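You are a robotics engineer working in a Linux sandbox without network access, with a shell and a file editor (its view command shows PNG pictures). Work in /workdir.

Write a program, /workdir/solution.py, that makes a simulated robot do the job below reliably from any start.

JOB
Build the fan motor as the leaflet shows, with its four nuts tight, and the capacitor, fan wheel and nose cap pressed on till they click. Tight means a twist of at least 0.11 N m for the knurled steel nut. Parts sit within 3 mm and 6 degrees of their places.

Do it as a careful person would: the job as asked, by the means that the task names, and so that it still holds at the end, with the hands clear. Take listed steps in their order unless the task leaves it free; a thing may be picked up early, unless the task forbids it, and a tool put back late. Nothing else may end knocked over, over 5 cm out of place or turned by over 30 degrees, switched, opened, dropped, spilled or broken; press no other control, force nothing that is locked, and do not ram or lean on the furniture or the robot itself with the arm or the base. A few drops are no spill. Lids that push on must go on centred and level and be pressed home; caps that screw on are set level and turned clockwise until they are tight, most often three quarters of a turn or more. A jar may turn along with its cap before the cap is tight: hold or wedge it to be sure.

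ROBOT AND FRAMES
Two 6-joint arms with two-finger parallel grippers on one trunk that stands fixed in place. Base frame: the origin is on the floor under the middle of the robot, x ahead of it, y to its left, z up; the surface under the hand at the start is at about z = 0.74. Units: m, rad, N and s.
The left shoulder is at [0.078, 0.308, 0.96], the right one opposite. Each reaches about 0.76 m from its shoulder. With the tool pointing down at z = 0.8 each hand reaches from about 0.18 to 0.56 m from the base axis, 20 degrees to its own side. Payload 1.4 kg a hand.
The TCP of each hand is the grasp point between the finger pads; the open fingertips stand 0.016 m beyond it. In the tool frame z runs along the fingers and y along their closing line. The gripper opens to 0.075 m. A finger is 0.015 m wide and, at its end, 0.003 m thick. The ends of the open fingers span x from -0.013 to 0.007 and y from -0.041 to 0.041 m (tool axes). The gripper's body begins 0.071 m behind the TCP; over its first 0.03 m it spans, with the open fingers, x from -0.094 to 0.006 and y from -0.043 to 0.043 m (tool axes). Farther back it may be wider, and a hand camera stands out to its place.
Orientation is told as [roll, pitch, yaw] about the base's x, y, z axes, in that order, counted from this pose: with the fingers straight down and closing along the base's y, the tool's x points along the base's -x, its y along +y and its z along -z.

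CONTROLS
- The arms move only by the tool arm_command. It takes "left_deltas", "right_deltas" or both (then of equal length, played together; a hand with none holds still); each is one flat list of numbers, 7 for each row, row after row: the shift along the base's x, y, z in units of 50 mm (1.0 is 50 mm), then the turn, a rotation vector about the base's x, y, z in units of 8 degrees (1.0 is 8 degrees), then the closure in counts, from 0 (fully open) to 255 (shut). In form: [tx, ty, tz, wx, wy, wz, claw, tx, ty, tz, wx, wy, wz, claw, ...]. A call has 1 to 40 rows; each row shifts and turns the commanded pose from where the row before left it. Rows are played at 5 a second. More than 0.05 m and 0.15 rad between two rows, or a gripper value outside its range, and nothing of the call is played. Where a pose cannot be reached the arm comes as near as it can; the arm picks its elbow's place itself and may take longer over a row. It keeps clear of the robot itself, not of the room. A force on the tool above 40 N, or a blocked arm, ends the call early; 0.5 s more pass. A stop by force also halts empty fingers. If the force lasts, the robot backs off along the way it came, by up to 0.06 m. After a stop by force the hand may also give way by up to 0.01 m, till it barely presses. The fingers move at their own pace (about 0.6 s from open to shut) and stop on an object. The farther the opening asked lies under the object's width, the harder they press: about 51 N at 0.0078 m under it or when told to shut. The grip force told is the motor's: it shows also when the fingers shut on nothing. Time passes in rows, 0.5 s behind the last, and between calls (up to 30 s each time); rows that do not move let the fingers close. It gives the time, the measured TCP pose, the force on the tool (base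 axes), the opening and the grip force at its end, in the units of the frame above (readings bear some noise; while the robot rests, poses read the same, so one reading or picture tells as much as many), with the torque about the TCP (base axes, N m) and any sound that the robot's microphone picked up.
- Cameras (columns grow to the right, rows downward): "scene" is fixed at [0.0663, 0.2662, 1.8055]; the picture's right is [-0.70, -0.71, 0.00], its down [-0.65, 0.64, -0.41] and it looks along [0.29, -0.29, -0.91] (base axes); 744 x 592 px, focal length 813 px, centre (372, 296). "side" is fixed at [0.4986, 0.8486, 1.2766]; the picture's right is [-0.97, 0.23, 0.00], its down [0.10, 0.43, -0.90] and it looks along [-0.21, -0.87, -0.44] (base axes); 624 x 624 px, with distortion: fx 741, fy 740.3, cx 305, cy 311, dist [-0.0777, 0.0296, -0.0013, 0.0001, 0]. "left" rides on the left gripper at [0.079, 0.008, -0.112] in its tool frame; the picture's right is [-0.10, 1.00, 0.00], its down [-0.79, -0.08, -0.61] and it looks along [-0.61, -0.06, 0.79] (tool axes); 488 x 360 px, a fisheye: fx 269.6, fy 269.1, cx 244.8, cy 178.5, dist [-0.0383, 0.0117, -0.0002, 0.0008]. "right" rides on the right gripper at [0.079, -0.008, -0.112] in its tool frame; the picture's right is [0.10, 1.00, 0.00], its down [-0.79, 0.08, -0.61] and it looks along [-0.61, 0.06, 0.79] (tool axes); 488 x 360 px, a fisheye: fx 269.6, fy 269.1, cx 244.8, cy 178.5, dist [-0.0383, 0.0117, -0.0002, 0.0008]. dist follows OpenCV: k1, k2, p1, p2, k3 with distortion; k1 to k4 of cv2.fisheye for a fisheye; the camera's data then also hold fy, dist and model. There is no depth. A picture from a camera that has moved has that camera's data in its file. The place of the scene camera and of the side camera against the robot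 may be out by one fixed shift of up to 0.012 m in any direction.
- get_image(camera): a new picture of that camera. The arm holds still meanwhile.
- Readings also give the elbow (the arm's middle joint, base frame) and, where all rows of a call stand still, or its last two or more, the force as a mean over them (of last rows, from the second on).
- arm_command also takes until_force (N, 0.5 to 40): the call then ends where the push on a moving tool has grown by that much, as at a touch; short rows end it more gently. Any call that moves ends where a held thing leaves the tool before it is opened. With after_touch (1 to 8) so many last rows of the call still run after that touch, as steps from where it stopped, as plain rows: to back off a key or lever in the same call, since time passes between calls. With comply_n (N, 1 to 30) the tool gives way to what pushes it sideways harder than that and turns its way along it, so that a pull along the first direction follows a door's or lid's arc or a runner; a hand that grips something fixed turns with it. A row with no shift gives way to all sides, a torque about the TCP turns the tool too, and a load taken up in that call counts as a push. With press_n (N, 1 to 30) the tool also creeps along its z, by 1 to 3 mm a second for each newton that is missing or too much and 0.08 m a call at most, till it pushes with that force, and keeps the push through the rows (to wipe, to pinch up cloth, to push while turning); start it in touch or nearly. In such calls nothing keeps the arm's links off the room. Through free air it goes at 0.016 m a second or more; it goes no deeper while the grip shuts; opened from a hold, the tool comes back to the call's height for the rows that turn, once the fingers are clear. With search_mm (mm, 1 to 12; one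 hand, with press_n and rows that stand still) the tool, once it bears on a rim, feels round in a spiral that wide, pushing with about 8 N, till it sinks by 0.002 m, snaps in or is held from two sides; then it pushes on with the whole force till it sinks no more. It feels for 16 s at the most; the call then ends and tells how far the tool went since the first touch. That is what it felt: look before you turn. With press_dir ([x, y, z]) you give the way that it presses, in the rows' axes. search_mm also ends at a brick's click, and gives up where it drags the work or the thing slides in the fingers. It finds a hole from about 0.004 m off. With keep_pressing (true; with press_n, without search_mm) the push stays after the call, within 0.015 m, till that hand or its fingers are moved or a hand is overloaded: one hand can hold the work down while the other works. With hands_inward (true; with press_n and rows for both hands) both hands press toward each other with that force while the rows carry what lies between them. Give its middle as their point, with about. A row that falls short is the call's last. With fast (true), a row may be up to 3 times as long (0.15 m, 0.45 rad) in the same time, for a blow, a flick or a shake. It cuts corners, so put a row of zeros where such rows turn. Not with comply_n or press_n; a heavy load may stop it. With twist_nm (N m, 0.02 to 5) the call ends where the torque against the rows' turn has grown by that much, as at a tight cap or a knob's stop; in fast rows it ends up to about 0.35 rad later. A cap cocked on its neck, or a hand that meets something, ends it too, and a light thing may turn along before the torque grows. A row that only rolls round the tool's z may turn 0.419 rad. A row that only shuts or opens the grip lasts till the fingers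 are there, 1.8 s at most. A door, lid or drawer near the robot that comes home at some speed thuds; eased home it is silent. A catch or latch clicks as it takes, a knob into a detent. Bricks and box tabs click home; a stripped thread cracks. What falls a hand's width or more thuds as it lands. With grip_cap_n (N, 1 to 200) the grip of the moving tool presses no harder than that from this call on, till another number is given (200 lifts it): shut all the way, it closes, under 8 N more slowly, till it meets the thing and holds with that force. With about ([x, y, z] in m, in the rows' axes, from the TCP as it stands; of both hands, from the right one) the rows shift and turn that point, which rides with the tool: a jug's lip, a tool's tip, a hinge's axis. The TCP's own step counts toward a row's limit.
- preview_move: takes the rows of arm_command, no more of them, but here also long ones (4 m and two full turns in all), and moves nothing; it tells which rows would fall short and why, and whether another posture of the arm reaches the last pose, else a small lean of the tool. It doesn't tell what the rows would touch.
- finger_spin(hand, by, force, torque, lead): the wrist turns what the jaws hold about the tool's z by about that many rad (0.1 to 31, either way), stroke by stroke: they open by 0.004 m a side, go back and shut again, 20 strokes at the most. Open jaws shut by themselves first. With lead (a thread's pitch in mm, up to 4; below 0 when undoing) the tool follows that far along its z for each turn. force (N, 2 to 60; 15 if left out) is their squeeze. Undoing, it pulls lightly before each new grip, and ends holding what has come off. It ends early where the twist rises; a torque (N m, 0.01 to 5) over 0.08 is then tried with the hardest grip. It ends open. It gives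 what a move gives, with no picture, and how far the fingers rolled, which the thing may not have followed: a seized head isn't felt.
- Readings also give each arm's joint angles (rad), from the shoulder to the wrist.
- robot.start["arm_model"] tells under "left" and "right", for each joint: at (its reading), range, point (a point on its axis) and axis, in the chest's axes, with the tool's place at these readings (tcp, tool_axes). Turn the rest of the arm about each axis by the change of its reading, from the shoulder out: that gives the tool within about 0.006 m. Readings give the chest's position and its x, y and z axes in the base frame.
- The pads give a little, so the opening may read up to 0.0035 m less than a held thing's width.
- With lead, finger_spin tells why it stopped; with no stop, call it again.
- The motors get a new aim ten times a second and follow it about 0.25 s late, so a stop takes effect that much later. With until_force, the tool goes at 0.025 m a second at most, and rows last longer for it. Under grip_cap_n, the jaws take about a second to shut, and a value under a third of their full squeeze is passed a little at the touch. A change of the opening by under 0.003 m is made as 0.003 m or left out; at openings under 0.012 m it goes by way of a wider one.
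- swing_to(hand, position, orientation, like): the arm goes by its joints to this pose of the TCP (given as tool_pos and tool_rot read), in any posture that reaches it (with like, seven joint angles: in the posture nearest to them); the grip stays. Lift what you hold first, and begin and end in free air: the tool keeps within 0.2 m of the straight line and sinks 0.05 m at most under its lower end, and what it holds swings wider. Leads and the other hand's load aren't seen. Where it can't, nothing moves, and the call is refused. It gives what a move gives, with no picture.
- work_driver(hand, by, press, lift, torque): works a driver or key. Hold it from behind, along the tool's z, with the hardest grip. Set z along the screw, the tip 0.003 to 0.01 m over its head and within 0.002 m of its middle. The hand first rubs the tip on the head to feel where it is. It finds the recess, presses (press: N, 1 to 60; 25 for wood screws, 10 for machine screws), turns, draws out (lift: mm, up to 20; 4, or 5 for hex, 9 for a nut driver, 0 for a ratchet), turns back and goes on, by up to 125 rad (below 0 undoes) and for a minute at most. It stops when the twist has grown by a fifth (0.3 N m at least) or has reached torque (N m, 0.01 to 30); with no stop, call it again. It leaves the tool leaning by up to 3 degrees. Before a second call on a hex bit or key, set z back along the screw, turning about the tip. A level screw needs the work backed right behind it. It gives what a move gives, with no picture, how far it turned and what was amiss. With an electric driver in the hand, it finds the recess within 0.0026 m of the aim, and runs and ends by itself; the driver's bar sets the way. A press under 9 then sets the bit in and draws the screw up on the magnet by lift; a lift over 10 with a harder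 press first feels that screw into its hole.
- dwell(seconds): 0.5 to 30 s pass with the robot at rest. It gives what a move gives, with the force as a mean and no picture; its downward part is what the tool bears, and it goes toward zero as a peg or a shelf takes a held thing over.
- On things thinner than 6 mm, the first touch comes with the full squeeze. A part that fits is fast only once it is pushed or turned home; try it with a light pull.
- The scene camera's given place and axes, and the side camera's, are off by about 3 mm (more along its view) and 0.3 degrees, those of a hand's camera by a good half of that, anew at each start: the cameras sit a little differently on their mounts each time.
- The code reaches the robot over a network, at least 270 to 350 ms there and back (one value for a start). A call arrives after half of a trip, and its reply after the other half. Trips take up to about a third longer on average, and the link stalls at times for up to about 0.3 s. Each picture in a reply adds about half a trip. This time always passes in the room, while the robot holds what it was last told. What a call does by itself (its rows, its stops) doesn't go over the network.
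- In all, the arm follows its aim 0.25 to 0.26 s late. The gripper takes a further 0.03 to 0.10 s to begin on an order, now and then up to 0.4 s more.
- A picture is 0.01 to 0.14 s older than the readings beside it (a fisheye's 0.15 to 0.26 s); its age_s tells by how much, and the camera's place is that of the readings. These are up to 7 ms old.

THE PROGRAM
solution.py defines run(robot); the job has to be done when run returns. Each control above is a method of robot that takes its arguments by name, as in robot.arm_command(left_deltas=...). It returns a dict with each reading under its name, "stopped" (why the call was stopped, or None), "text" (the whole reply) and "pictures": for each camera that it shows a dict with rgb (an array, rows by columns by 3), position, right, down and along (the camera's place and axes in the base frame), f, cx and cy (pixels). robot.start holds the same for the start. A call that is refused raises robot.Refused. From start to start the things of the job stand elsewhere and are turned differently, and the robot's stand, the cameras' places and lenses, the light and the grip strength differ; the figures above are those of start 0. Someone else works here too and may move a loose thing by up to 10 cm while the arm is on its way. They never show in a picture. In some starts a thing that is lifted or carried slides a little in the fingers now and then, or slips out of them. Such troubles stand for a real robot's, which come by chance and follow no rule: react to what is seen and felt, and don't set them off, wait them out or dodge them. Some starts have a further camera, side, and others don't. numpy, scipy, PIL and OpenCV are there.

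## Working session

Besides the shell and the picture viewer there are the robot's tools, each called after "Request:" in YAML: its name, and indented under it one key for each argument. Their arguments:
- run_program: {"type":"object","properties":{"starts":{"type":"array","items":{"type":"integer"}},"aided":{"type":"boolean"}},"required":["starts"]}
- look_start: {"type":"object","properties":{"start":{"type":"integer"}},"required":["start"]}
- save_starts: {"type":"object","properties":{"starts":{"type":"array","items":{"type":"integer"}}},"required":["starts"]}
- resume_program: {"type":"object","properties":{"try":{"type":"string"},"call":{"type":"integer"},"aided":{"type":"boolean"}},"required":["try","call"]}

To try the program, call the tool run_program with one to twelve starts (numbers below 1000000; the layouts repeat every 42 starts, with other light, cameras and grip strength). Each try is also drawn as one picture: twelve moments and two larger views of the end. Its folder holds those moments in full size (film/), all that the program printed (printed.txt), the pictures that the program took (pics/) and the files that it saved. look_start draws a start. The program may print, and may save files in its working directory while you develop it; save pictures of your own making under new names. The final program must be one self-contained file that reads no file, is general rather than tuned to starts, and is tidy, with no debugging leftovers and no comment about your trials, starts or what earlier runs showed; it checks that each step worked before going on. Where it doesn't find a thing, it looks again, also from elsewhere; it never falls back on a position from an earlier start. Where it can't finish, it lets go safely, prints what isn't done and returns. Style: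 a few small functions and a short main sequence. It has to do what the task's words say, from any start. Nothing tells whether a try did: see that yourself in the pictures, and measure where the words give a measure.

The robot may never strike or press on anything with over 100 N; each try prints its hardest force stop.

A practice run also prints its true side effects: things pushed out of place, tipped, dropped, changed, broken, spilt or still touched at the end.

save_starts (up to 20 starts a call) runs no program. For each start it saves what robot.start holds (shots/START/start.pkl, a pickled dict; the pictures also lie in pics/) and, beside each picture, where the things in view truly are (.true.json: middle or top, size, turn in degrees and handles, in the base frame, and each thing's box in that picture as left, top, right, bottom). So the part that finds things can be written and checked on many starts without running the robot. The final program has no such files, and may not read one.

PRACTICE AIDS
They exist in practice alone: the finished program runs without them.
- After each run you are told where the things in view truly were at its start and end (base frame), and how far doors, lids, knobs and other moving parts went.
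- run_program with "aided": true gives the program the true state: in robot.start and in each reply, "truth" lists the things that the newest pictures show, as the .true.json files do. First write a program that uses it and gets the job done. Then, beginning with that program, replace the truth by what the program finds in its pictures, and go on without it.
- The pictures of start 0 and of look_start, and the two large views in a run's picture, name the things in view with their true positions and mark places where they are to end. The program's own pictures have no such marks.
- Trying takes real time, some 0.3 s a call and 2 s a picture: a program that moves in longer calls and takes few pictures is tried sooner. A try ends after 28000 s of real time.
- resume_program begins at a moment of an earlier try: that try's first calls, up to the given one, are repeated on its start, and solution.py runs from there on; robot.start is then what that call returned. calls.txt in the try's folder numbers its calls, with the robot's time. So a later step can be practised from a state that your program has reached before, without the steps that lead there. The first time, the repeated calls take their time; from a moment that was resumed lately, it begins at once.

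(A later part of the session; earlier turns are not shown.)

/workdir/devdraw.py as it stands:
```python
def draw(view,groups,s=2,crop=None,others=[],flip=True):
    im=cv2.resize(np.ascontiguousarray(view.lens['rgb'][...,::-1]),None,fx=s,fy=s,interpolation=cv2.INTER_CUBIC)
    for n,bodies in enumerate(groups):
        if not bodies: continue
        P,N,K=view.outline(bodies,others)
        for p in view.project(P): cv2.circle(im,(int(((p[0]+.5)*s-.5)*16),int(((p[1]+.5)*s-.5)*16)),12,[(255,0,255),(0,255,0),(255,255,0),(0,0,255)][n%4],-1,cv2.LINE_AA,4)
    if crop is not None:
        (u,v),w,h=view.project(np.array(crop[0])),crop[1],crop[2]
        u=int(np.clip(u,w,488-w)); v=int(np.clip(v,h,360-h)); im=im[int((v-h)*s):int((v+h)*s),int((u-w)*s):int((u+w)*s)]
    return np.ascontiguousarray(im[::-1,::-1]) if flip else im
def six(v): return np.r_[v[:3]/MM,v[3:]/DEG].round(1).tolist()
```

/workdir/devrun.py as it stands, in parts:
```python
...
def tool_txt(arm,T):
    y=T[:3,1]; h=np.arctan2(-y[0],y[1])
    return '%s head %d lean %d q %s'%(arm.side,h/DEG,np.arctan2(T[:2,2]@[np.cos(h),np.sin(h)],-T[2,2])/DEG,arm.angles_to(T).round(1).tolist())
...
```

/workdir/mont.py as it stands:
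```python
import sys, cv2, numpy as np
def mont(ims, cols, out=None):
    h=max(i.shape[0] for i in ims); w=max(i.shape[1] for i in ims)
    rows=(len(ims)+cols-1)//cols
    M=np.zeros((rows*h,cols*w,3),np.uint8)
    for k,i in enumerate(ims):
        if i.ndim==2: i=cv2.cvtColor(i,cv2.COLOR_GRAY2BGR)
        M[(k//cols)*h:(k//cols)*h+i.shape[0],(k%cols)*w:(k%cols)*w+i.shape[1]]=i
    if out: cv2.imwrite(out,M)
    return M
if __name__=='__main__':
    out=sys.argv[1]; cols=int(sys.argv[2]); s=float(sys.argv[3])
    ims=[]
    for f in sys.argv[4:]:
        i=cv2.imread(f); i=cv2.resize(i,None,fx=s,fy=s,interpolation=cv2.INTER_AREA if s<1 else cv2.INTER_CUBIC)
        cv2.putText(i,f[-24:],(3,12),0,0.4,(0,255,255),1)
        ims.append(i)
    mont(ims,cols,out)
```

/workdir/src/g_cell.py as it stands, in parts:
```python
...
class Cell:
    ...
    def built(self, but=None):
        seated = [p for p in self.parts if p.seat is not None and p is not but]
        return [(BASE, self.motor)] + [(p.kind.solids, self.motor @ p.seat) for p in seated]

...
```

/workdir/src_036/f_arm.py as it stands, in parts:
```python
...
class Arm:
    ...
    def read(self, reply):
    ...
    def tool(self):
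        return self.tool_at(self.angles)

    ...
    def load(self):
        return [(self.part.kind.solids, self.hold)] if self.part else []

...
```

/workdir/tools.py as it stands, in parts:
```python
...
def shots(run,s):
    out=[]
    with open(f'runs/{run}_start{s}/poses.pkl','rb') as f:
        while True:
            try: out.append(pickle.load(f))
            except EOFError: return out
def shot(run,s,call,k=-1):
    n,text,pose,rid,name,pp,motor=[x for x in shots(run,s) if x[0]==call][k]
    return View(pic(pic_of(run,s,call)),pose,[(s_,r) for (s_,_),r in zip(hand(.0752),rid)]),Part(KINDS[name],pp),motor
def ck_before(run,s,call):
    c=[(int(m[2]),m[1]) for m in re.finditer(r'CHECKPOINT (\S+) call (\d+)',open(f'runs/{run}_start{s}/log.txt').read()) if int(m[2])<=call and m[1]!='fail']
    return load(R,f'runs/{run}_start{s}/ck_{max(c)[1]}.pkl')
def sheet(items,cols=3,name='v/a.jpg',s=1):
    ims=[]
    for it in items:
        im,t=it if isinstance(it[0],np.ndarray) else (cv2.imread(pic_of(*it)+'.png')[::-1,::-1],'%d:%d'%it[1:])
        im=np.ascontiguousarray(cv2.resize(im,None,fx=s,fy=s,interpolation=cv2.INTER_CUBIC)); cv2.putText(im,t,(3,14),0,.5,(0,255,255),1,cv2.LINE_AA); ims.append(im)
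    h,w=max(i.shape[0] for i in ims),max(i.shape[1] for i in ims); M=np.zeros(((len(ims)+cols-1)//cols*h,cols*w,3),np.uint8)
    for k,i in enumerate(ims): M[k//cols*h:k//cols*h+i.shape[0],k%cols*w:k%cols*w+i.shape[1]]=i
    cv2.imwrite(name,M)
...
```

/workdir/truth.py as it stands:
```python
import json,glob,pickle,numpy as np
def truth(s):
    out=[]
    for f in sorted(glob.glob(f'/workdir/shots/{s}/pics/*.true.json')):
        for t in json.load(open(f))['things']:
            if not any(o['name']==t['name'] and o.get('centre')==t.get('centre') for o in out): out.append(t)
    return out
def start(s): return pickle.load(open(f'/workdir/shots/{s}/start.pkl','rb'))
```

```bash
cd /workdir && cat src/d_parts.py src/e_chain.py
```

```text
# ---------------------------------------------------------------- the bench, the hand and the parts

def slab(xs, zs, ys, key):
    """A body with a four-cornered side view."""
    return Solid([(x, y, z) for x, z in zip(xs, zs) for y in ys], key)


def finger(side, sweep=0):
    """A finger's solids, thickened by the way it opens."""
    stations = [(16, 1.9, -5.5), (5, 4, -15), (-10, 6.5, -24.5), (-25, 12.4, -33.6), (-40, 18.7, -60), (-51, 23.1, -94),
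                (-71, 24, -94)]
    return [Solid([(x, y, z) for z, thick, front in pair for x in (7, front) for y in (0, side * (thick + sweep))],
                  DARK if pair[1][0] > -45 else UNSEEN) for pair in zip(stations, stations[1:])]


def blade(angle):
    corners = [(r, side * half, z) for r, half in ((11, 8.4), (74.3, 30.9)) for side in (-1, 1) for z in (-0.6, 0.6)]
    return Solid(carry(frame((0, 0, 8), Z * angle) @ frame(turn=X * 12.5 * DEG), corners), TEAL)


STUDS = [(21, -30), (-21, 30), (21, 30), (-21, -30)]
MAT = (-194.5, 114.2), (-408, 389)
TABLE = -0.011
BENCH = [
    box(*MAT, (-11, -1), NOT_GREEN), box((-230, 400), (-900, 430), (-40, -11), UNSEEN),
    slab((135.7, 136.7, 280.3, 281.3), (-11, -11, 254, 254), (-222.7, 202.9), LIGHT),
    box((150, 350), (215, 420), (-11, 110), UNSEEN), box((132, 350), (-560, -235), (-11, 90), UNSEEN),
    box((-180, 50), (-720, -520), (-11, 28), UNSEEN), box((-700, -234), (-900, -455), (-40, 48), UNSEEN),
    box((-61.5, -18.5), (-165.5, -144.5), (0, 7.2), DARK), box((44, 76), (-191.5, -147.5), (0, 9), WOOD),
    rod(13.9, 0, 14.2, WOOD, (-60, 250)), rod(11, 0, 8, WOOD, (-10, 140)), rod(12, 0, 5, WOOD, (10, -315)),
    *[rod(2, 0, 6, WOOD, (-150, y)) for y in (144, 195.7, 247.3, 299)],
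    *[box((s * 42, s * 50.3), ys, (0, 6.6), WOOD) for s in (-1, 1) for ys in ((-84, -65.5), (31.5, 50))],
    *[box((s * 21.7, s * 40.3), ys, (0, 6.6), WOOD) for s in (-1, 1) for ys in ((-94.1, -85.8), (51.8, 60.1))],
]
BASE = [
    box((-41, 41), (-85, 51), (0, 9), PLAIN), box((-40.5, -27.5), (-20, 20), (9, 9.1), LIGHT),
    rod(13, 9, 17, PLAIN), disc(9, 17, PLAIN),
    box((-21.4, 21.4), (-78.4, -57.6), (9, 25), PLAIN), box((-18.8, 18.8), (-75.8, -60.2), (24.98, 25.02), DARK),
    *[lathe([(5.9, 9), (5.2, 35.8)], PLAIN, at) for at in STUDS], *[rod(2.12, 35.8, 82, PLAIN, at) for at in STUDS],
]
TRUNK = [box((-82, 163), (-433, 433), (794, 857), UNSEEN), rod(45, 857, 1800, UNSEEN),  # in the robot's frame
         *[rod(55, 857, 1020, UNSEEN, (65, y)) for y in (-300, 300)]]
FINGERS = {side: finger(side) for side in (-1, 1)}
PALM = [box((-94, 8), (-48, 48), (-104, -66), UNSEEN), rod(34, -200, -104, UNSEEN, (-44, 0))]
CAMERA = [box((70, 102), (-24, 24), (-139, -105), UNSEEN), box((-10, 70), (-12, 12), (-134, -118), UNSEEN)]
MOUNTS = {"left": frame((0.0790, 0.0078, -0.1119), (-0.4963, -0.5475, 1.6016)),
          "right": frame((0.0790, -0.0077, -0.1134), (-0.5333, -0.4839, 1.4154))}
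ROUND = 24


def hand(opening):
    """The gripper's bodies in the tool frame."""
    return [(FINGERS[side], frame(Y * side * opening / 2)) for side in (-1, 1)] + [(PALM, np.eye(4))]


class Kind:
    """A sort of part, modelled upright with its origin under its middle.

    tint: its first solid's colour where the mat's is a grey of 150. grips: width, height and closing axis (None if
    round) of each place to hold it by. seats: where such parts belong in the motor. depth: their way
    down from the first touch. drop: how far above its seat one is let go. clicks: whether it is pressed
    home from there. turns: how many turns about its axis look alike. tilts: how it can rest.
    stands: whether it can be set down upright.
    """

    def __init__(self, name, solids, tint, grips, seats, depth, drop=0, clicks=False, turns=ROUND, tilts=(0, 90), stands=True):
        self.name, self.solids, self.tint, self.turns, self.tilts = name, solids, tint, turns, tilts
        self.clicks, self.stands, self.lying = clicks, stands, [tilt for tilt in tilts if 45 < tilt < 135]
        self.grips = [(width * MM, height * MM, axis) for width, height, axis in grips]
        self.seats, self.depth, self.drop = [frame(np.array(seat) * MM) for seat in seats], depth * MM, drop * MM
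        self.corners = np.vstack([solid.corners for solid in solids])
        self.radius, self.height = np.linalg.norm(self.corners[:, :2], axis=1).max(), self.corners[:, 2].max()
        self.middle = max(solids, key=lambda solid: solid.volume).centre


BUSH = Kind("bronze bush", [lathe([(7.7, 0), (7.7, 15), (7.1, 16)], WOOD), disc(4.5, 16, DARK)], (125, 88, 40),
            [(15.5, 14, None)], [(0, 0, 10)], 7, 2)
FELT = Kind("felt ring", [rod(15.4, 0, 5.5, PLAIN), disc(8.8, 5.5, DARK)], (175, 168, 125),
            [(28, 4, None)], [(0, 0, 18)], 8, 3, tilts=(0,))
CAPACITOR = Kind("capacitor", [box((-18, 18), (-7.1, 7.1), (7, 33), DARK)]
                 + [box((x - 3.1, x + 3.1), (-0.4, 0.4), (0, 7), PLAIN) for x in (-10, 10)], (42, 42, 46),
                 [(36, 25, X), (14.2, 27, Y)], [(0, -68, 12)], 13, 1, clicks=True, turns=2, tilts=(90,), stands=False)
CORE = Kind("core", [rod(27, 27, 36, WOOD), rod(27, 0, 9, WOOD), box((-28.9, 28.9), (-37.9, 37.9), (9, 27), PLAIN),
                     disc(18.9, 36, PLAIN)] + [disc(2.9, 27, DARK, at) for at in STUDS], (130, 65, 28),
            [(58, 20, X), (54, 34, None)], [(0, 0, 27)], 46, 1, turns=2, tilts=(0,))
ROTOR = Kind("rotor", [rod(3.9, 0, 92, PLAIN), rod(2.9, 92, 123.5, PLAIN), rod(6.4, 14, 23, PLAIN), rod(16.55, 27, 40.7, PLAIN),
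                       lathe([(14.5, 23), (16.5, 25.5), (16.5, 42.2), (14.5, 44.7)], PLAIN)], None,
             [(7.8, 84, None), (33, 34, None)], [(0, 0, 12)], 51, 1, stands=False)
SLEEVE = Kind("sleeve", [rod(5.9, 0, 17.7, DARK), disc(2.6, 17.7, DARK)], (34, 34, 37),
              [(11.8, 14, None)], [(*at, 54) for at in STUDS], 28, 2)
COLLAR = Kind("red collar", [rod(7.1, 0, 13, RED), disc(4.3, 13, DARK)], (125, 40, 38),
              [(14.2, 9, None)], [(0, 0, 56)], 79.5, 5)
PLATE = Kind("bearing plate", [box((-29, 29), (-38, 38), (0, 3.3), PLAIN), rod(10.7, 3.3, 15.6, PLAIN), disc(7.2, 15.6, WOOD),
                               disc(4.4, 15.65, DARK)] + [disc(2.85, 3.3, DARK, at) for at in STUDS], None,
             [(21.4, 11.5, None)], [(0, 0, 72)], 63.5, 1, turns=2, tilts=(0,))
NUT = Kind("nut", [rod(7.6, 3.1, 13.7, PLAIN), rod(5.5, 0, 3.1, PLAIN), disc(2.4, 13.7, DARK), disc(2.7, 0, DARK)], None,
           [(15, 8, None)], [(*at, 76) for at in STUDS], 6, tilts=(0, 90, 180))
FAN = Kind("fan wheel", [rod(15.6, 0, 26, TEAL), disc(2.9, 26, DARK)] + [blade((k * 120 - 90) * DEG) for k in range(3)],
           (61, 151, 166), [(31, 20, None)], [(0, 0, 103)], 32.5, 1, clicks=True, turns=3, tilts=(0,))
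NOSE = Kind("nose cap", [lathe([(11.8, 0), (11.8, 8), (10.9, 13), (8.6, 17.3), (5, 20.3), (1, 21.5)], PLAIN),
                         disc(2.9, 0, DARK)], (230, 236, 255),
            [(23, 8, None)], [(0, 0, 129)], 6.5, 1, clicks=True, tilts=(0, 125, 165))
STEPS = [BUSH, CAPACITOR, FELT, CORE, ROTOR, COLLAR, SLEEVE, PLATE, NUT, FAN, NOSE]


class Part:
    """One part and where it is. seat is its place in the motor once it is there, home where it was taken from."""

    def __init__(self, kind, pose, fit=None):
        self.kind, self.pose, self.fit = kind, pose, fit
        self.quality = fit.quality * fit.count / (fit.count + 10) if fit else 0
        self.seat, self.home, self.twists = None, None, []

    @property
    def body(self):
        return self.kind.solids, self.pose

    @property
    def middle(self):
        return carry(self.pose, self.kind.middle)


class Obstacles:
    """Bodies gathered so that their distance from others is quickly found."""

    def __init__(self, bodies):
        placed = [(solid, pose) for solids, pose in bodies for solid in solids if solid.bulky]
        self.planes = [solid.planes @ inv(pose) for solid, pose in placed]
        self.centres = np.array([carry(pose, solid.centre) for solid, pose in placed])
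        self.radii = np.array([solid.radius for solid, _ in placed])
        self.points = np.vstack([carry(pose, solid.points) for solid, pose in placed])

    def gaps(self, points):
        near = cdist(self.centres, points) < self.radii[:, None] + 0.02
        return [(points[near[k]] @ self.planes[k][:, :3].T + self.planes[k][:, 3]).max(1).min()
                for k in np.flatnonzero(near.any(1))]

    def clear_of(self, point):
        return all(gap > MM for gap in self.gaps(point[None]))

    def gaps_to(self, other, pose):
        """The gaps, up to 2 cm, between these solids and the other ones, were those at this pose."""
        return np.minimum([0.02] + self.gaps(carry(pose, other.points)) + other.gaps(carry(inv(pose), self.points)), 0.02)


@functools.lru_cache(32)
def swept_hand(least, most):
    """The room that the hand takes as it opens from one width to another."""
    fingers = [(finger(side, (most - least) / 2 / MM), frame(Y * side * least / 2)) for side in (-1, 1)]
    return Obstacles(fingers + [(PALM + CAMERA, np.eye(4))])


# ---------------------------------------------------------------- an arm's joints

LINKS = [frame(shift) for shift in ((0, 0, 0), (0.02, 0, 0), (0, 0, 0.264), (0.245, 0, 0.06), (0.074, 0, 0), (0, 0, 0))]
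AXES = np.array([Z, Y, Y, Y, Z, X])
FLANGE = frame((0.1663, 0, -0.044), Y * np.pi / 2)
LIMITS = np.array([(-2.0, 2.0), (-1.5, 2.0), (-1.15, 1.46), (-1.52, 1.52), (-1.5, 1.5), (-2.04, 2.04)])
FULL_REACH, EASY_REACH = 0.512, 0.503  # from the shoulder to the wrist
MASSES = np.array([0, 0, 1.2, 0.75, 0.55, 0.35, 0.6])  # lumped at the joints and in the hand, kg


def chain(angles):
    """The poses of the six joints and of the tool, seen from the shoulder."""
    poses = [np.eye(4)]
    for link, axis, angle in zip(LINKS, AXES, angles):
        poses.append(poses[-1] @ link @ frame(turn=axis * angle))
    return np.array(poses[1:] + [poses[-1] @ FLANGE])


def angles_for(tools, reach=1.0):
    """The joint angles that give these tool poses; where the arm would stretch past a reach, drawn in level."""
    wrists = tools @ inv(FLANGE)
    yaw = np.arctan2(wrists[..., 1, 3], wrists[..., 0, 3])
    cos, sin = np.cos(yaw)[..., None], np.sin(yaw)[..., None]
    x, y, z = cos * wrists[..., 0, :] + sin * wrists[..., 1, :], cos * wrists[..., 1, :] - sin * wrists[..., 0, :], wrists[..., 2, :]
    pitch, swing = np.arctan2(-z[..., 0], x[..., 0]), np.arcsin(np.clip(y[..., 0], -1, 1))
    out, up = x[..., 3] - 0.02 - 0.074 * np.cos(pitch), z[..., 3] + 0.074 * np.sin(pitch)
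    out = np.minimum(out, np.sqrt(np.maximum(reach ** 2 - up ** 2, 0)))
    upper, lower = size(LINKS[2][:3, 3]), size(LINKS[3][:3, 3])
    bend = np.arccos(np.clip((out ** 2 + up ** 2 - upper ** 2 - lower ** 2) / (2 * upper * lower), -1, 1))
    shoulder = np.arctan2(out, up) - np.arctan2(lower * np.sin(bend), upper + lower * np.cos(bend))
    elbow = bend - np.arctan2(0.245, 0.06)
    return np.stack([yaw, shoulder, elbow, pitch - shoulder - elbow, swing, np.arctan2(-y[..., 2], y[..., 1])], -1)


def leeway(angles):
    """How far the joints stay from their limits."""
    return np.minimum(angles - LIMITS[:, 0], LIMITS[:, 1] - angles).min(-1)


def weight_torques(angles):
    poses = chain(angles)
    places = np.vstack([poses[:6, :3, 3], carry(poses[6], (-0.04, 0, -0.09))])
    return np.array([np.cross(MASSES[k:] @ (places[k:] - places[k]), -9.81 * Z) @ poses[k, :3, :3] @ AXES[k]
                     for k in range(6)])
```

```bash
cd /workdir && cat > t85.py <<'EOF'
exec(open('dev.py').read())
for c in (105,109):
    cell=load(R,f'runs/037_start56/ck_trouble{c}.pkl')
    for a in cell.arms:
        print(c,a.side,tool_txt(a,a.tool),(a.tool[:3,3]*1000).round(),a.reading[:3,3].round(3),a.opening,a.reply.get('stopped'))
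        print('   ',a.reply['text'][:700])
EOF
python3 t85.py; ls runs/037_start56/film; cat runs/037_start56/printed.txt | head
```

```text
105 left left head 59 lean -57 q [-0.4, 0.6, 0.2, 1.0, -1.0, -1.2] [-212.   41.  161.] [0.325 0.029 0.91 ] 0.0479 None
    time: 273.2
left_tool_pos: [0.3249, 0.029, 0.9101]
left_tool_rot: [-0.065, 0.998, 0.969]
left_force: [2.4, -0.5, -0.4]
left_moment: [-0.03, 0.0, 0.03]
left_finger_gap: 0.0479
left_grip_force: 0.1
left_joint angles: [0.358, 0.644, 0.0, 1.737, 1.014, 0.592, 1.225]
left_elbow: [0.2269, 0.237, 1.171]
right_tool_pos: [0.308, 0.0208, 0.9222]
right_tool_rot: [0.11, -0.359, -0.63]
right_force: [0.1, -1.3, -0.3]
right_moment: [0.18, -0.07, 0.03]
right_finger_gap: 0.0142
right_grip_force: 51.9
right_joint angles: [0.955, 0.426, 0.0, 1.52, 1.082, 1.93, 1.546]
right_elbow: [0.135, -0.1939, 1.1999]
chest position: [0.0, 0.0, 0.96]
chest axes: [[1.0, 0.0, 0.0], [0.0, 1.0, 0.0], [0.0, 0.0, 1.0]]
105 right right head -31 lean 20 q [1.0, 0.4, -0.0, 1.1, -0.4, 1.5] [-231.   15.  163.] [0.305 0.017 0.921] 0.0142 None
    time: 270.5
left_tool_pos: [0.3169, 0.01, 0.9046]
left_tool_rot: [-0.077, 1.03, 0.965]
left_force: [-0.8, 0.8, 1.6]
left_mean force: [-0.63, 0.01, 0.64]
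left_moment: [0.02, 0.0, -0.12]
left_finger_gap: 0.036
left_grip_force: 52.1
left_joint angles: [0.408, 0.642, 0.0, 1.787, 0.888, 0.548, 1.319]
left_elbow: [0.2229, 0.2291, 1.171]
right_tool_pos: [0.3053, 0.0172, 0.9214]
right_tool_rot: [0.089, -0.36, -0.623]
right_force: [-2.0, -2.9, -0.3]
right_mean force: [-2.07, -3.92, 0.06]
right_moment: [0.12, -0.01, 0.09]
right_finger_gap: 0.0142
right_grip_force: 53.1
right_joint angles: [0.955, 0.426, 0.0, 1.524, 1.1, 1.93, 1.546]
right_elbow: [0.135, -0.1939, 1.1999]
right joints allow a turn about
109 left left head 29 lean 8 q [0.6, -0.0, 0.2, 1.3, 0.0, 0.1] [-267.  447.  250.] [0.272 0.438 1.   ] 0.0479 None
    time: 284.4
left_tool_pos: [0.2723, 0.4381, 0.9997]
left_tool_rot: [0.024, -0.133, 0.501]
left_force: [-2.5, -2.5, -2.9]
left_moment: [0.01, -0.07, 0.04]
left_finger_gap: 0.0479
left_grip_force: 0.0
left_joint angles: [-0.557, -0.026, 0.0, 1.759, 1.274, 1.588, -0.054]
left_elbow: [0.071, 0.3069, 1.2239]
right_tool_pos: [0.3077, 0.0199, 0.9415]
right_tool_rot: [0.107, -0.359, -0.628]
right_force: [0.4, 1.2, -0.9]
right_moment: [0.0, -0.04, -0.02]
right_finger_gap: 0.0139
right_grip_force: 51.8
right_joint angles: [0.955, 0.417, 0.0, 1.457, 1.159, 1.93, 1.545]
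right_elbow: [0.133, -0.1961, 1.2011]
left joints allow a turn about the tool's z of: [2.094, -2.269]
chest position: [0.0, 0.0, 0.96]

109 right right head -31 lean 20 q [1.0, 0.4, -0.1, 1.2, -0.4, 1.5] [-229.   18.  183.] [0.308 0.02  0.941] 0.0142 None
    time: 277.0
left_tool_pos: [0.3245, 0.029, 0.9095]
left_tool_rot: [-0.063, 0.997, 0.969]
left_force: [-1.0, 0.6, -0.7]
left_moment: [0.03, 0.0, -0.05]
left_finger_gap: 0.0479
left_grip_force: 0.0
left_joint angles: [0.358, 0.646, 0.0, 1.738, 1.014, 0.595, 1.225]
left_elbow: [0.2269, 0.237, 1.171]
right_tool_pos: [0.3076, 0.0197, 0.9412]
right_tool_rot: [0.105, -0.359, -0.628]
right_force: [1.9, 1.7, -0.3]
right_moment: [0.04, -0.01, 0.02]
right_finger_gap: 0.0142
right_grip_force: 52.5
right_joint angles: [0.955, 0.417, 0.0, 1.457, 1.159, 1.93, 1.545]
right_elbow: [0.133, -0.1961, 1.2011]
right joints allow a turn about the tool's z of: [0.349, -3.665]
chest position: [0.0, 0.0, 0.96]
chest 
00_0s.png
01_20s.png
02_42s.png
03_58s.png
04_110s.png
05_126s.png
06_152s.png
07_184s.png
08_216s.png
09_254s.png
10_301s.png
11_335s.png
trying again: the left arm fell short
trying again: there is no free way
trying again: there is no free way
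trying again: there is no free way
trying again: there is no free way
trying again: there is no free way
trying again: there is no free way
FAILED 01capacitor RuntimeError('too many troubles')
```

```bash
cd /workdir && awk '/===== 12nut/,0' runs/037_start65/log.txt | grep -v "look q" | cut -c1-200 | head -90
```

```text
===== 12nut
MOVE seat 4.1 nut at [-94.0, -318.0, 8.0] tilt 0 yaw 0 right head -30 lean 25 q [-0.5, 0.5, 0.5, 0.1, 0.0, 0.0] -> right head 29 lean 25 q [0.4, 0.5, 0.1, 0.5, 0.1, -0.1] 
   cross ends [15.1 16.2] margin 2.0 top 0.151
  refit nut q 0.69 n 52 [-0.4, -1.0, 0.0, 0.0, 0.0, 0.1]
  other   own 0.58
  ends nut 0.58 25.6 | 0.38 16.0 |
   settle [0.2, -0.1, -1.4] lead [ 0.1  0.2  0.1 -0.5  0.  -0.3]
  refit nut q 0.53 n 56 [0.6, 0.0, 0.0, 0.0, -0.0, -0.0]
   settle [0.0, -1.0, -1.1] lead [ 0.1  0.3  0.2 -0.7  0.1 -0.4]
  gap 13.5 force 52.9
  refit nut q 0.74 n 39 [0.5, -0.3, 1.3, 1.4, 2.5, 0.0]
  hold off plan [-0.8, 0.0, 0.1, -0.1, 2.8, -0.2]
  watch firm 0.74 n 38 [0.1, 0.1, 0.1, 0.1, 0.1, -0.0] slid 0.76 [0.0, 0.0, 0.1, 0.7, 1.2, 0.1]
   cross ends [20. 12.] margin 0.9 top 0.173
   motor q 0.54 n 907 [0.0, 0.0, -0.0, 0.0, 0.0, -0.4] [0.2, -0.4, -0.0, 0.0, -0.0, -0.3]
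  watch firm 0.78 n 39 [-0.0, 0.0, -0.0, -0.0, 0.1, -0.0] slid 0.77 [0.0, 0.0, -0.1, -0.4, 0.7, -0.0]
   settle [-0.3, 0.2, 0.8] lead [-0.1  0.4 -0.  -0.4  0.3 -0.1]
   motor q 0.54 n 950 [0.0, -0.0, -0.0, 0.0, 0.0, -0.1] [0.2, -0.3, -0.0, 0.0, -0.0, -0.7]
  watch firm 0.68 n 39 [-0.0, -0.0, -0.1, -0.1, 0.1, -0.0] slid 0.69 [-0.0, 0.0, -0.2, -0.7, 1.3, 0.1]
   settle [0.6, 0.2, -0.4] lead [-0.   0.2  0.3 -0.6  0.1  0.2]
  hover [-1.2  0. ] [-0.7, -0.1, 8.4, 0.2, 0.1, 0.2]
  nut down   [-0.4, -0.6, 3.8, 0.3, 0.1, 0.2] [-1.2  0.4  7.7]
  nut rubbed [-0.5, 0.3, 4.3, 0.4, 0.2, 0.3] [1.2 0.3 7.9]
  nut turned [-0.2, -0.3, 3.5, 0.3, 0.0, -45.5] [-7.3 -3.5  5.6]
  tug 4.4 [-1.6, 4.2, 1.7, -0.3, -0.2, -0.4] [ 3.1 -2.4 -6. ]
   motor q 0.56 n 855 [-0.4, 0.1, 0.0, -0.0, 0.0, 0.5] [0.3, -0.3, -0.0, 0.0, -0.0, -0.8]
  seated q 0.55 n 52 lift 4.6 [0.0, 0.1, 2.1, -0.1, -0.5, -0.0] []
  arc 9 right head 44 lean 20 q [0.4, 0.6, 0.0, 0.7, 0.2, -0.4] right head -75 lean 20 q [0.4, 0.8, -0.3, 1.2, -0.3, 1.8]
   cross ends [16.2 12.8] margin 2.0 top 0.159
   settle [-0.3, -0.3, 0.5] lead [-0.1  0.1  0.1 -0.3  0.4 -0.1]
   motor q 0.48 n 907 [-0.2, 0.1, -0.0, 0.0, -0.0, 0.1] [-0.2, -0.2, -0.0, 0.0, -0.0, -0.3]
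  seated q 0.61 n 53 lift 4.4 [-0.1, 0.1, 1.9, 0.2, -0.2, -0.0] []
   settle [-0.3, 0.0, -1.0] lead [-0.1  0.2  0.  -0.2  0.3 -0.1]
  stroke 0 lift 4.14 Mz 0.07 0 [-0.7, 0.5, 1.1] [5.4 2.5 5.6] gap 13.8 
  stroke 1 lift 3.89 Mz 0.09 0 [-0.8, -0.1, -0.2] [-8.5 -4.6  1.1] gap 13.0 
  stroke 2 lift 3.64 Mz 0.08 0 [-0.1, -1.1, -0.4] [-8.1 -3.9  0. ] gap 13.8 
   motor q 0.50 n 983 [0.2, 0.1, 0.0, -0.0, 0.0, -0.5] [-0.3, -0.1, -0.0, 0.0, -0.0, -0.2]
  seated q 0.56 n 59 lift 4.0 [0.1, -0.1, 1.5, -0.6, 0.2, -0.1] []
   settle [-0.1, -0.9, -0.3] lead [-0.1  0.1  0.3 -0.4  0.2 -0.2]
  stroke 3 lift 3.73 Mz 0.07 0 [0.2, -0.4, 0.3] [-7.8 -4.3  1.1] gap 13.2 
  stroke 4 lift 3.48 Mz 0.06 0 [0.4, -1.1, -0.9] [-8.1 -3.8 -0.3] gap 13.2 
  stroke 5 lift 3.23 Mz 0.04 0 [0.2, -0.1, -0.7] [-7.8 -4.   0.4] gap 14.0 
   motor q 0.51 n 985 [0.1, -0.0, 0.0, -0.0, 0.0, -0.0] [-0.2, -0.0, -0.0, 0.0, -0.0, -0.7]
  seated q 0.62 n 60 lift 3.2 [0.1, -0.1, 0.7, -0.8, 0.2, 0.0] []
   settle [0.4, 1.0, 0.7] lead [-0.   0.3 -0.1 -0.1  0.3 -0.2]
  stroke 6 lift 2.94 Mz 0.04 0 [0.5, 0.1, -0.1] [-2.2 -1.   0. ] gap 13.2 
  stroke 7 lift 2.69 Mz 0.09 0 [0.4, -0.3, -0.9] [5.5 2.8 3.2] gap 13.0 
  stroke 8 lift 2.44 Mz 0.07 0 [-0.1, -1.1, -1.3] [-8.9 -5.2 -0.5] gap 13.0 
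   motor q 0.52 n 979 [0.0, -0.1, 0.0, -0.0, -0.0, 0.1] [-0.1, -0.0, -0.0, 0.0, -0.0, -0.7]
  seated q 0.53 n 59 lift 2.9 [0.1, -0.1, 0.4, -0.4, 0.2, -0.0] []
   settle [-0.9, -0.1, -0.5] lead [-0.   0.2  0.  -0.1  0.3 -0.2]
  stroke 9 lift 2.67 Mz 0.04 0 [0.2, -0.7, -0.1] [-6.9 -2.9  2.4] gap 13.2 
  stroke 10 lift 2.42 Mz 0.07 0 [-0.3, -0.5, -0.9] [-9.  -5.  -0.5] gap 13.2 
  stroke 11 lift 2.17 Mz 0.03 0 [-0.7, -0.5, -1.2] [-6.9 -4.   0.7] gap 13.0 
   motor q 0.53 n 999 [0.0, -0.0, -0.0, -0.0, -0.0, 0.1] [-0.1, -0.1, -0.0, 0.0, -0.0, -0.6]
  seated q 0.59 n 59 lift 2.2 [0.1, -0.1, -0.3, -0.5, 0.4, 0.1] []
   settle [-0.1, -1.1, -0.1] lead [-0.   0.  -0.   0.   0.4 -0.3]
  stroke 12 lift 1.98 Mz 0.1 0 [-0.3, 0.6, 0.4] [-6.3 -3.4  1.3] gap 13.2 
  stroke 13 lift 1.73 Mz 0.7 0 [18.2, -9.7, 8.7] [ 0.8  0.8 11.2] gap 14.7 
  stroke 14 lift 1.48 Mz 0.03 0 [0.8, 0.2, -0.3] [-6.4 -4.   0. ] gap 0.0 
TROUBLE the fingers slipped off a nut call 561
CHECKPOINT trouble561 call 561 t 1317.8 real 2725 cpu 273
  arc 9 right head 44 lean 20 q [0.4, 0.6, -0.0, 0.7, 0.2, -0.4] right head -75 lean 20 q [0.4, 0.8, -0.3, 1.2, -0.3, 1.8]
   cross ends [14.3 12.8] margin 2.0 top 0.156
   settle [0.6, 0.5, 0.2] lead [-0.1 -0.   0.3 -0.4  0.3 -0.4]
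   motor q 0.14 n 918 [-0.5, -0.1, -0.0, -0.0, -0.0, 0.0] [-0.1, -0.2, -0.0, 0.0, -0.0, -0.5]
  seated q 0.03 n 56 lift 0.4 [0.0, -0.1, -2.1, 0.1, -0.1, -0.0] []
TROUBLE the nut is not in its seat call 572
CHECKPOINT trouble572 call 572 t 1333.8 real 2746 cpu 275
   cross ends [ 6.6 20. ] margin 2.0 top 0.180
   cross ends [20. 20.] margin 2.0 top 0.180
  again none q 0.71
MOVE seat 4.6 nut at [-188.0, 93.0, 8.0] tilt 0 yaw 0 right head 75 lean 25 q [0.7, 0.4, 0.7, 0.1, 0.3, -0.5] -> right head 29 lean 25 q [0.4, 0.5, 0.1, 0.5, 0.1, -0.1] 
   cross ends [20.  16.3] margin 2.0 top 0.180
  refit nut q 0.53 n 52 [-0.2, 0.1, 0.0, 0.0, 0.0, 0.1]
  other   own 0.45
  ends nut 0.45 17.5 | 0.37 14.6 |
   settle [0.3, -0.8, -0.7] lead [ 0.   0.   0.3 -0.5  0.2 -0.2]
  refit nut q 0.51 n 53 [-0.4, 0.6, 0.0, 0.0, 0.0, -0.0]
   settle [0.7, 0.0, -0.7] lead [-0.1  0.2 -0.1 -0.2  0.1 -0.2]
  gap 14.0 force 51.9
  refit nut q 0.59 n 42 [-0.1, 0.1, 0.2, -0.8, 0.2, -0.0]
  hold off plan [0.1, 0.1, 0.6, 0.1, 1.0, 0.1]
  watch firm 0.67 n 40 [-0.1, 0.0, 0.0, -0.1, -0.0, -0.0] slid 0.71 [-0.1, 0.0, -0.0, -1.8, 0.5, 0.0]
   cross ends [20. 12.] margin 2.0 top 0.144
   motor q 0.14 n 911 [0.5, -0.5, 0.0, -0.0, 0.0, 0.2] [-0.1, -0.2, -0.0, 0.0, -0.0, -0.5]
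  watch firm 0.70 n 38 [0.0, 0.0, 0.0, -0.1, 0.2, 0.0] slid 0.75 [0.0, 0.0, -0.0, -1.2, 2.1, -0.2]
   settle [-0.0, 0.0, -0.3] lead [ 0.   0.3 -0.3  0.  -0.2  0.1]
   motor q 0.14 n 947 [-0.1, -0.0, 0.0, -0.0, -0.0, -0.0] [-0.1, -0.2, -0.0, 0.0, -0.0, -0.5]
  watch firm 0.75 n 37 [-0.0, 0.0, -0.0, -0.1, 0.1, 0.0] slid 0.77 [0.0, 0.0, -0.1, -0.8, 1.4, -0.0]
```

```bash
cd /workdir && ls runs/037_start65 | grep -v "^ck_\|^s_\|^views" ; awk '/===== 10plate/,/===== 12nut/' runs/037_start65/log.txt | grep -v "look q\|settle\|cross" | cut -c1-160 | tail -62; cat > t86.py <<'EOF'
exec(open('dev.py').read())
S=[x for x in shots('037',65) if 'seat' in x[1] and 440<x[0]<575]
print([(x[0],x[1]) for x in S])
items=[]
for x in S[-4:]:
    v,p,motor=shot('037',65,x[0])
    cell=ck_before('037',65,x[0]); cell.motor=motor
    items.append((draw(v,[],3.2,(np.array([0,0,.07]),90,90)),'%d'%x[0]))
    items.append((draw(v,[cell.built()],3.2,(np.array([0,0,.07]),90,90)),'%d'%x[0]))
sheet(items[2:],2)
EOF
python3 t86.py
```

```text
calls.txt
film
film.png
log.txt
pics
poses.pkl
printed.txt
solution.py
MOVE seat 4.1 nut at [-207.0, -415.0, -3.0] tilt 0 yaw 0 right head 30 lean 15 q [-0.9, 0.6, 0.4, 0.6, 0.3, -1.4] -> right head -29 lean 15 q [0.2, 0.8, -0.3, 0
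  refit nut q 0.69 n 49 [0.5, -1.3, 0.0, 0.0, -0.0, 0.1]
  other   own 0.57
  ends nut 0.58 24.3 | 0.29 8.5 |
  refit nut q 0.66 n 54 [-0.0, 0.5, 0.0, 0.0, -0.0, -0.0]
  gap 14.0 force 52.1
  refit nut q 0.66 n 41 [-0.1, -0.1, -0.2, -0.4, 0.6, 0.0]
  hold off plan [-0.5, 0.0, 0.5, -0.1, 1.0, -0.2]
  watch firm 0.74 n 41 [0.0, 0.0, -0.0, -0.1, 0.1, 0.0] slid 0.78 [0.0, 0.0, -0.1, -0.5, 0.8, 0.1]
   motor q 0.52 n 777 [0.0, 0.0, -0.0, -0.0, -0.0, -0.1] [-0.7, -0.3, -0.0, 0.0, -0.0, 0.5]
  watch firm 0.66 n 40 [0.0, 0.0, 0.0, 0.1, 0.1, 0.0] slid 0.70 [0.1, -0.0, -0.0, 1.3, 2.3, 0.3]
   motor q 0.55 n 817 [0.0, -0.1, -0.0, -0.0, -0.0, -0.1] [-0.7, -0.3, -0.0, 0.0, -0.0, 0.3]
  watch firm 0.59 n 40 [0.1, 0.0, 0.0, 0.1, 0.2, 0.0] slid 0.71 [0.1, 0.0, -0.2, 1.8, 3.1, 0.3]
  hover [-1.2  0. ] [0.5, -1.0, 8.3, -0.2, -0.4, -0.1]
  nut down   [0.1, -1.6, 6.0, -0.2, -0.3, -0.2] [-5.1 -0.8  5.8]
  nut rubbed [2.0, -0.8, 4.4, -0.1, -0.3, 0.0] [5.7 1.7 7.2]
  nut turned [1.7, -0.6, 3.8, 0.2, -0.3, -45.5] [-7.2 -1.6  1.5]
  tug 3.8 [2.0, -3.2, 2.1, 0.8, 1.0, -0.3] [-8.7  1.2 -7. ]
   motor q 0.49 n 507 [0.4, -0.0, -0.0, 0.0, -0.0, 0.0] [-0.7, -0.4, -0.0, 0.0, -0.0, 0.3]
  seated q 0.63 n 51 lift 4.2 [0.1, -0.0, 1.7, 0.1, -0.3, 0.0] []
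  arc 10 right head 45 lean 0 q [0.3, 1.1, -0.8, 1.3, 0.0, -0.5] right head -89 lean 0 q [0.1, 0.8, -0.4, 1.1, 0.0, 1.7]
   motor q 0.51 n 802 [0.2, -0.0, -0.0, 0.0, -0.0, -0.3] [-0.3, -0.5, -0.0, 0.0, -0.0, 0.3]
  seated q 0.50 n 51 lift 4.6 [-0.1, 0.1, 2.1, 0.2, -0.1, 0.0] []
  stroke 0 lift 4.34 Mz 0.07 0 [0.8, -0.3, -0.9] [ 7.3  1.  -0.2] gap 13.8 
  stroke 1 lift 4.06 Mz 0.05 0 [0.5, -0.1, -1.4] [2.6 1.9 0.4] gap 13.8 
  stroke 2 lift 3.77 Mz 0.07 0 [0.8, -0.3, -1.2] [8.6 2.  0.4] gap 13.8 
   motor q 0.52 n 845 [0.1, 0.0, -0.0, -0.0, -0.0, -0.0] [-0.1, -0.5, -0.0, 0.0, -0.0, -0.0]
  seated q 0.56 n 54 lift 3.7 [0.0, -0.1, 1.2, 0.1, 0.2, 0.0] []
  stroke 3 lift 3.45 Mz 0.09 0 [-0.0, 1.5, -1.2] [6.1 2.  0.7] gap 14.0 
  stroke 4 lift 3.17 Mz 0.07 0 [0.4, 1.0, 0.5] [9.1 1.  2.9] gap 14.0 
  stroke 5 lift 2.89 Mz 0.09 0 [0.3, 0.9, -0.1] [9.3 0.8 2.6] gap 14.0 
   motor q 0.53 n 838 [0.0, 0.1, -0.0, 0.0, -0.0, 0.0] [-0.0, -0.5, -0.0, 0.0, -0.0, -0.1]
  seated q 0.52 n 55 lift 2.9 [0.2, -0.2, 0.4, 0.3, -0.2, 0.0] []
  stroke 6 lift 2.60 Mz 0.07 0 [-0.1, 1.1, 1.3] [ 7.2 -0.1  4.7] gap 13.8 
  stroke 7 lift 2.32 Mz 0.07 0 [0.7, 0.2, -2.4] [6.9 1.2 2.5] gap 14.0 
  stroke 8 lift 2.03 Mz 0.05 0 [1.0, 0.1, -2.0] [6.2 0.7 2. ] gap 13.8 
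   motor q 0.50 n 820 [-0.0, -0.0, -0.0, -0.0, -0.0, 0.0] [0.0, -0.4, -0.0, 0.0, -0.0, -0.0]
  seated q 0.55 n 54 lift 2.6 [0.1, -0.1, 0.1, 0.3, -0.4, 0.0] []
  stroke 9 lift 2.27 Mz 0.05 0 [0.5, 1.1, 1.0] [-5.4  0.2  0.5] gap 14.0 
  stroke 10 lift 1.99 Mz 0.11 0 [0.8, 0.0, -0.9] [9.4 0.5 3.5] gap 13.8 
  stroke 11 lift 1.71 Mz 0.08 0 [1.1, 1.0, -1.3] [5.1 1.9 0.3] gap 13.8 
   motor q 0.53 n 833 [0.1, 0.0, -0.0, -0.0, -0.0, -0.1] [0.0, -0.4, -0.0, 0.0, -0.0, -0.0]
  seated q 0.55 n 54 lift 1.6 [-0.1, -0.0, -0.9, 0.1, -0.2, -0.0] []
  stroke 12 lift 1.36 Mz 0.08 0 [0.6, 0.6, -0.3] [ 4.6  0.6 -0.3] gap 13.8 
  stroke 13 lift 1.08 Mz 0.18 0 [0.6, 1.3, -0.8] [10.9  1.3  0.3] gap 13.8 
  stroke 14 lift 0.80 Mz 0.02 0 [-0.1, -1.0, -0.6] [12.6  2.3  1.9] gap 13.8 
  stroke 14 lift 0.80 Mz 0.11 1 [-0.4, -1.0, -0.8] [11.1  1.4  1.5] gap 13.8 
  stroke 14 lift 0.80 Mz 0.11 2 [-0.1, 0.3, -1.3] [-9.4 -0.7  0.2] gap 13.8 
  stroke 14 lift 0.80 Mz 0.08 3 [0.7, 0.3, -1.0] [8.6 1.5 1.5] gap 13.8 
  stroke 14 lift 0.80 Mz 0.17 4 [0.4, 1.0, -1.0] [8.3 1.6 1.2] gap 13.8 
   motor q 0.51 n 851 [0.0, 0.0, 0.0, -0.0, -0.0, -0.2] [0.2, -0.4, -0.0, 0.0, -0.0, -0.1]
  seated q 0.63 n 55 lift 0.7 [0.0, -0.2, -1.8, 0.3, -0.0, 0.0] []
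  stroke 15 lift 0.39 Mz 0.07 0 [0.3, -0.8, -0.8] [-12.3  -3.3   0.5] gap 13.8 
  stroke 15 lift 0.39 Mz 0.07 1 [0.2, -1.0, -0.1] [11.5  1.7  1.9] gap 13.5 
  stroke 15 lift 0.39 Mz 0.14 2 [0.2, -0.4, -0.3] [7.6 1.6 0.3] gap 13.5 
  stroke 15 lift 0.39 Mz 0.19 3 [0.5, -0.2, -0.6] [7.5 1.3 2. ] gap 13.5 
  stroke 15 lift 0.39 Mz 0.1 4 [0.4, 0.3, -0.6] [9.6 0.9 0.6] gap 13.8 
  stroke 16 lift 0.11 Mz -0.06 0 [2.1, -0.1, -0.4] [-10.2  -3.3   0.9] gap 13.2 
  stroke 16 lift 0.11 Mz 0.29 1 [0.9, -1.3, -0.2] [10.8  2.3  2.2] gap 14.0 
  stroke 16 lift 0.11 Mz 0.42 2 [0.7, -1.1, -0.2] [10.4 -0.3  2.5] gap 13.2 
CHECKPOINT 11nut call 490 t 1093.2 real 2071 cpu 242
===== 12nut
[(447, 'seat 0.52'), (456, 'seat 0.55'), (465, 'seat 0.55'), (477, 'seat 0.63'), (516, 'seat 0.55'), (521, 'seat 0.61'), (530, 'seat 0.56'), (538, 'seat 0.62'), (546, 'seat 0.53'), (554, 'seat 0.59'), (572, 'seat 0.03')]
```

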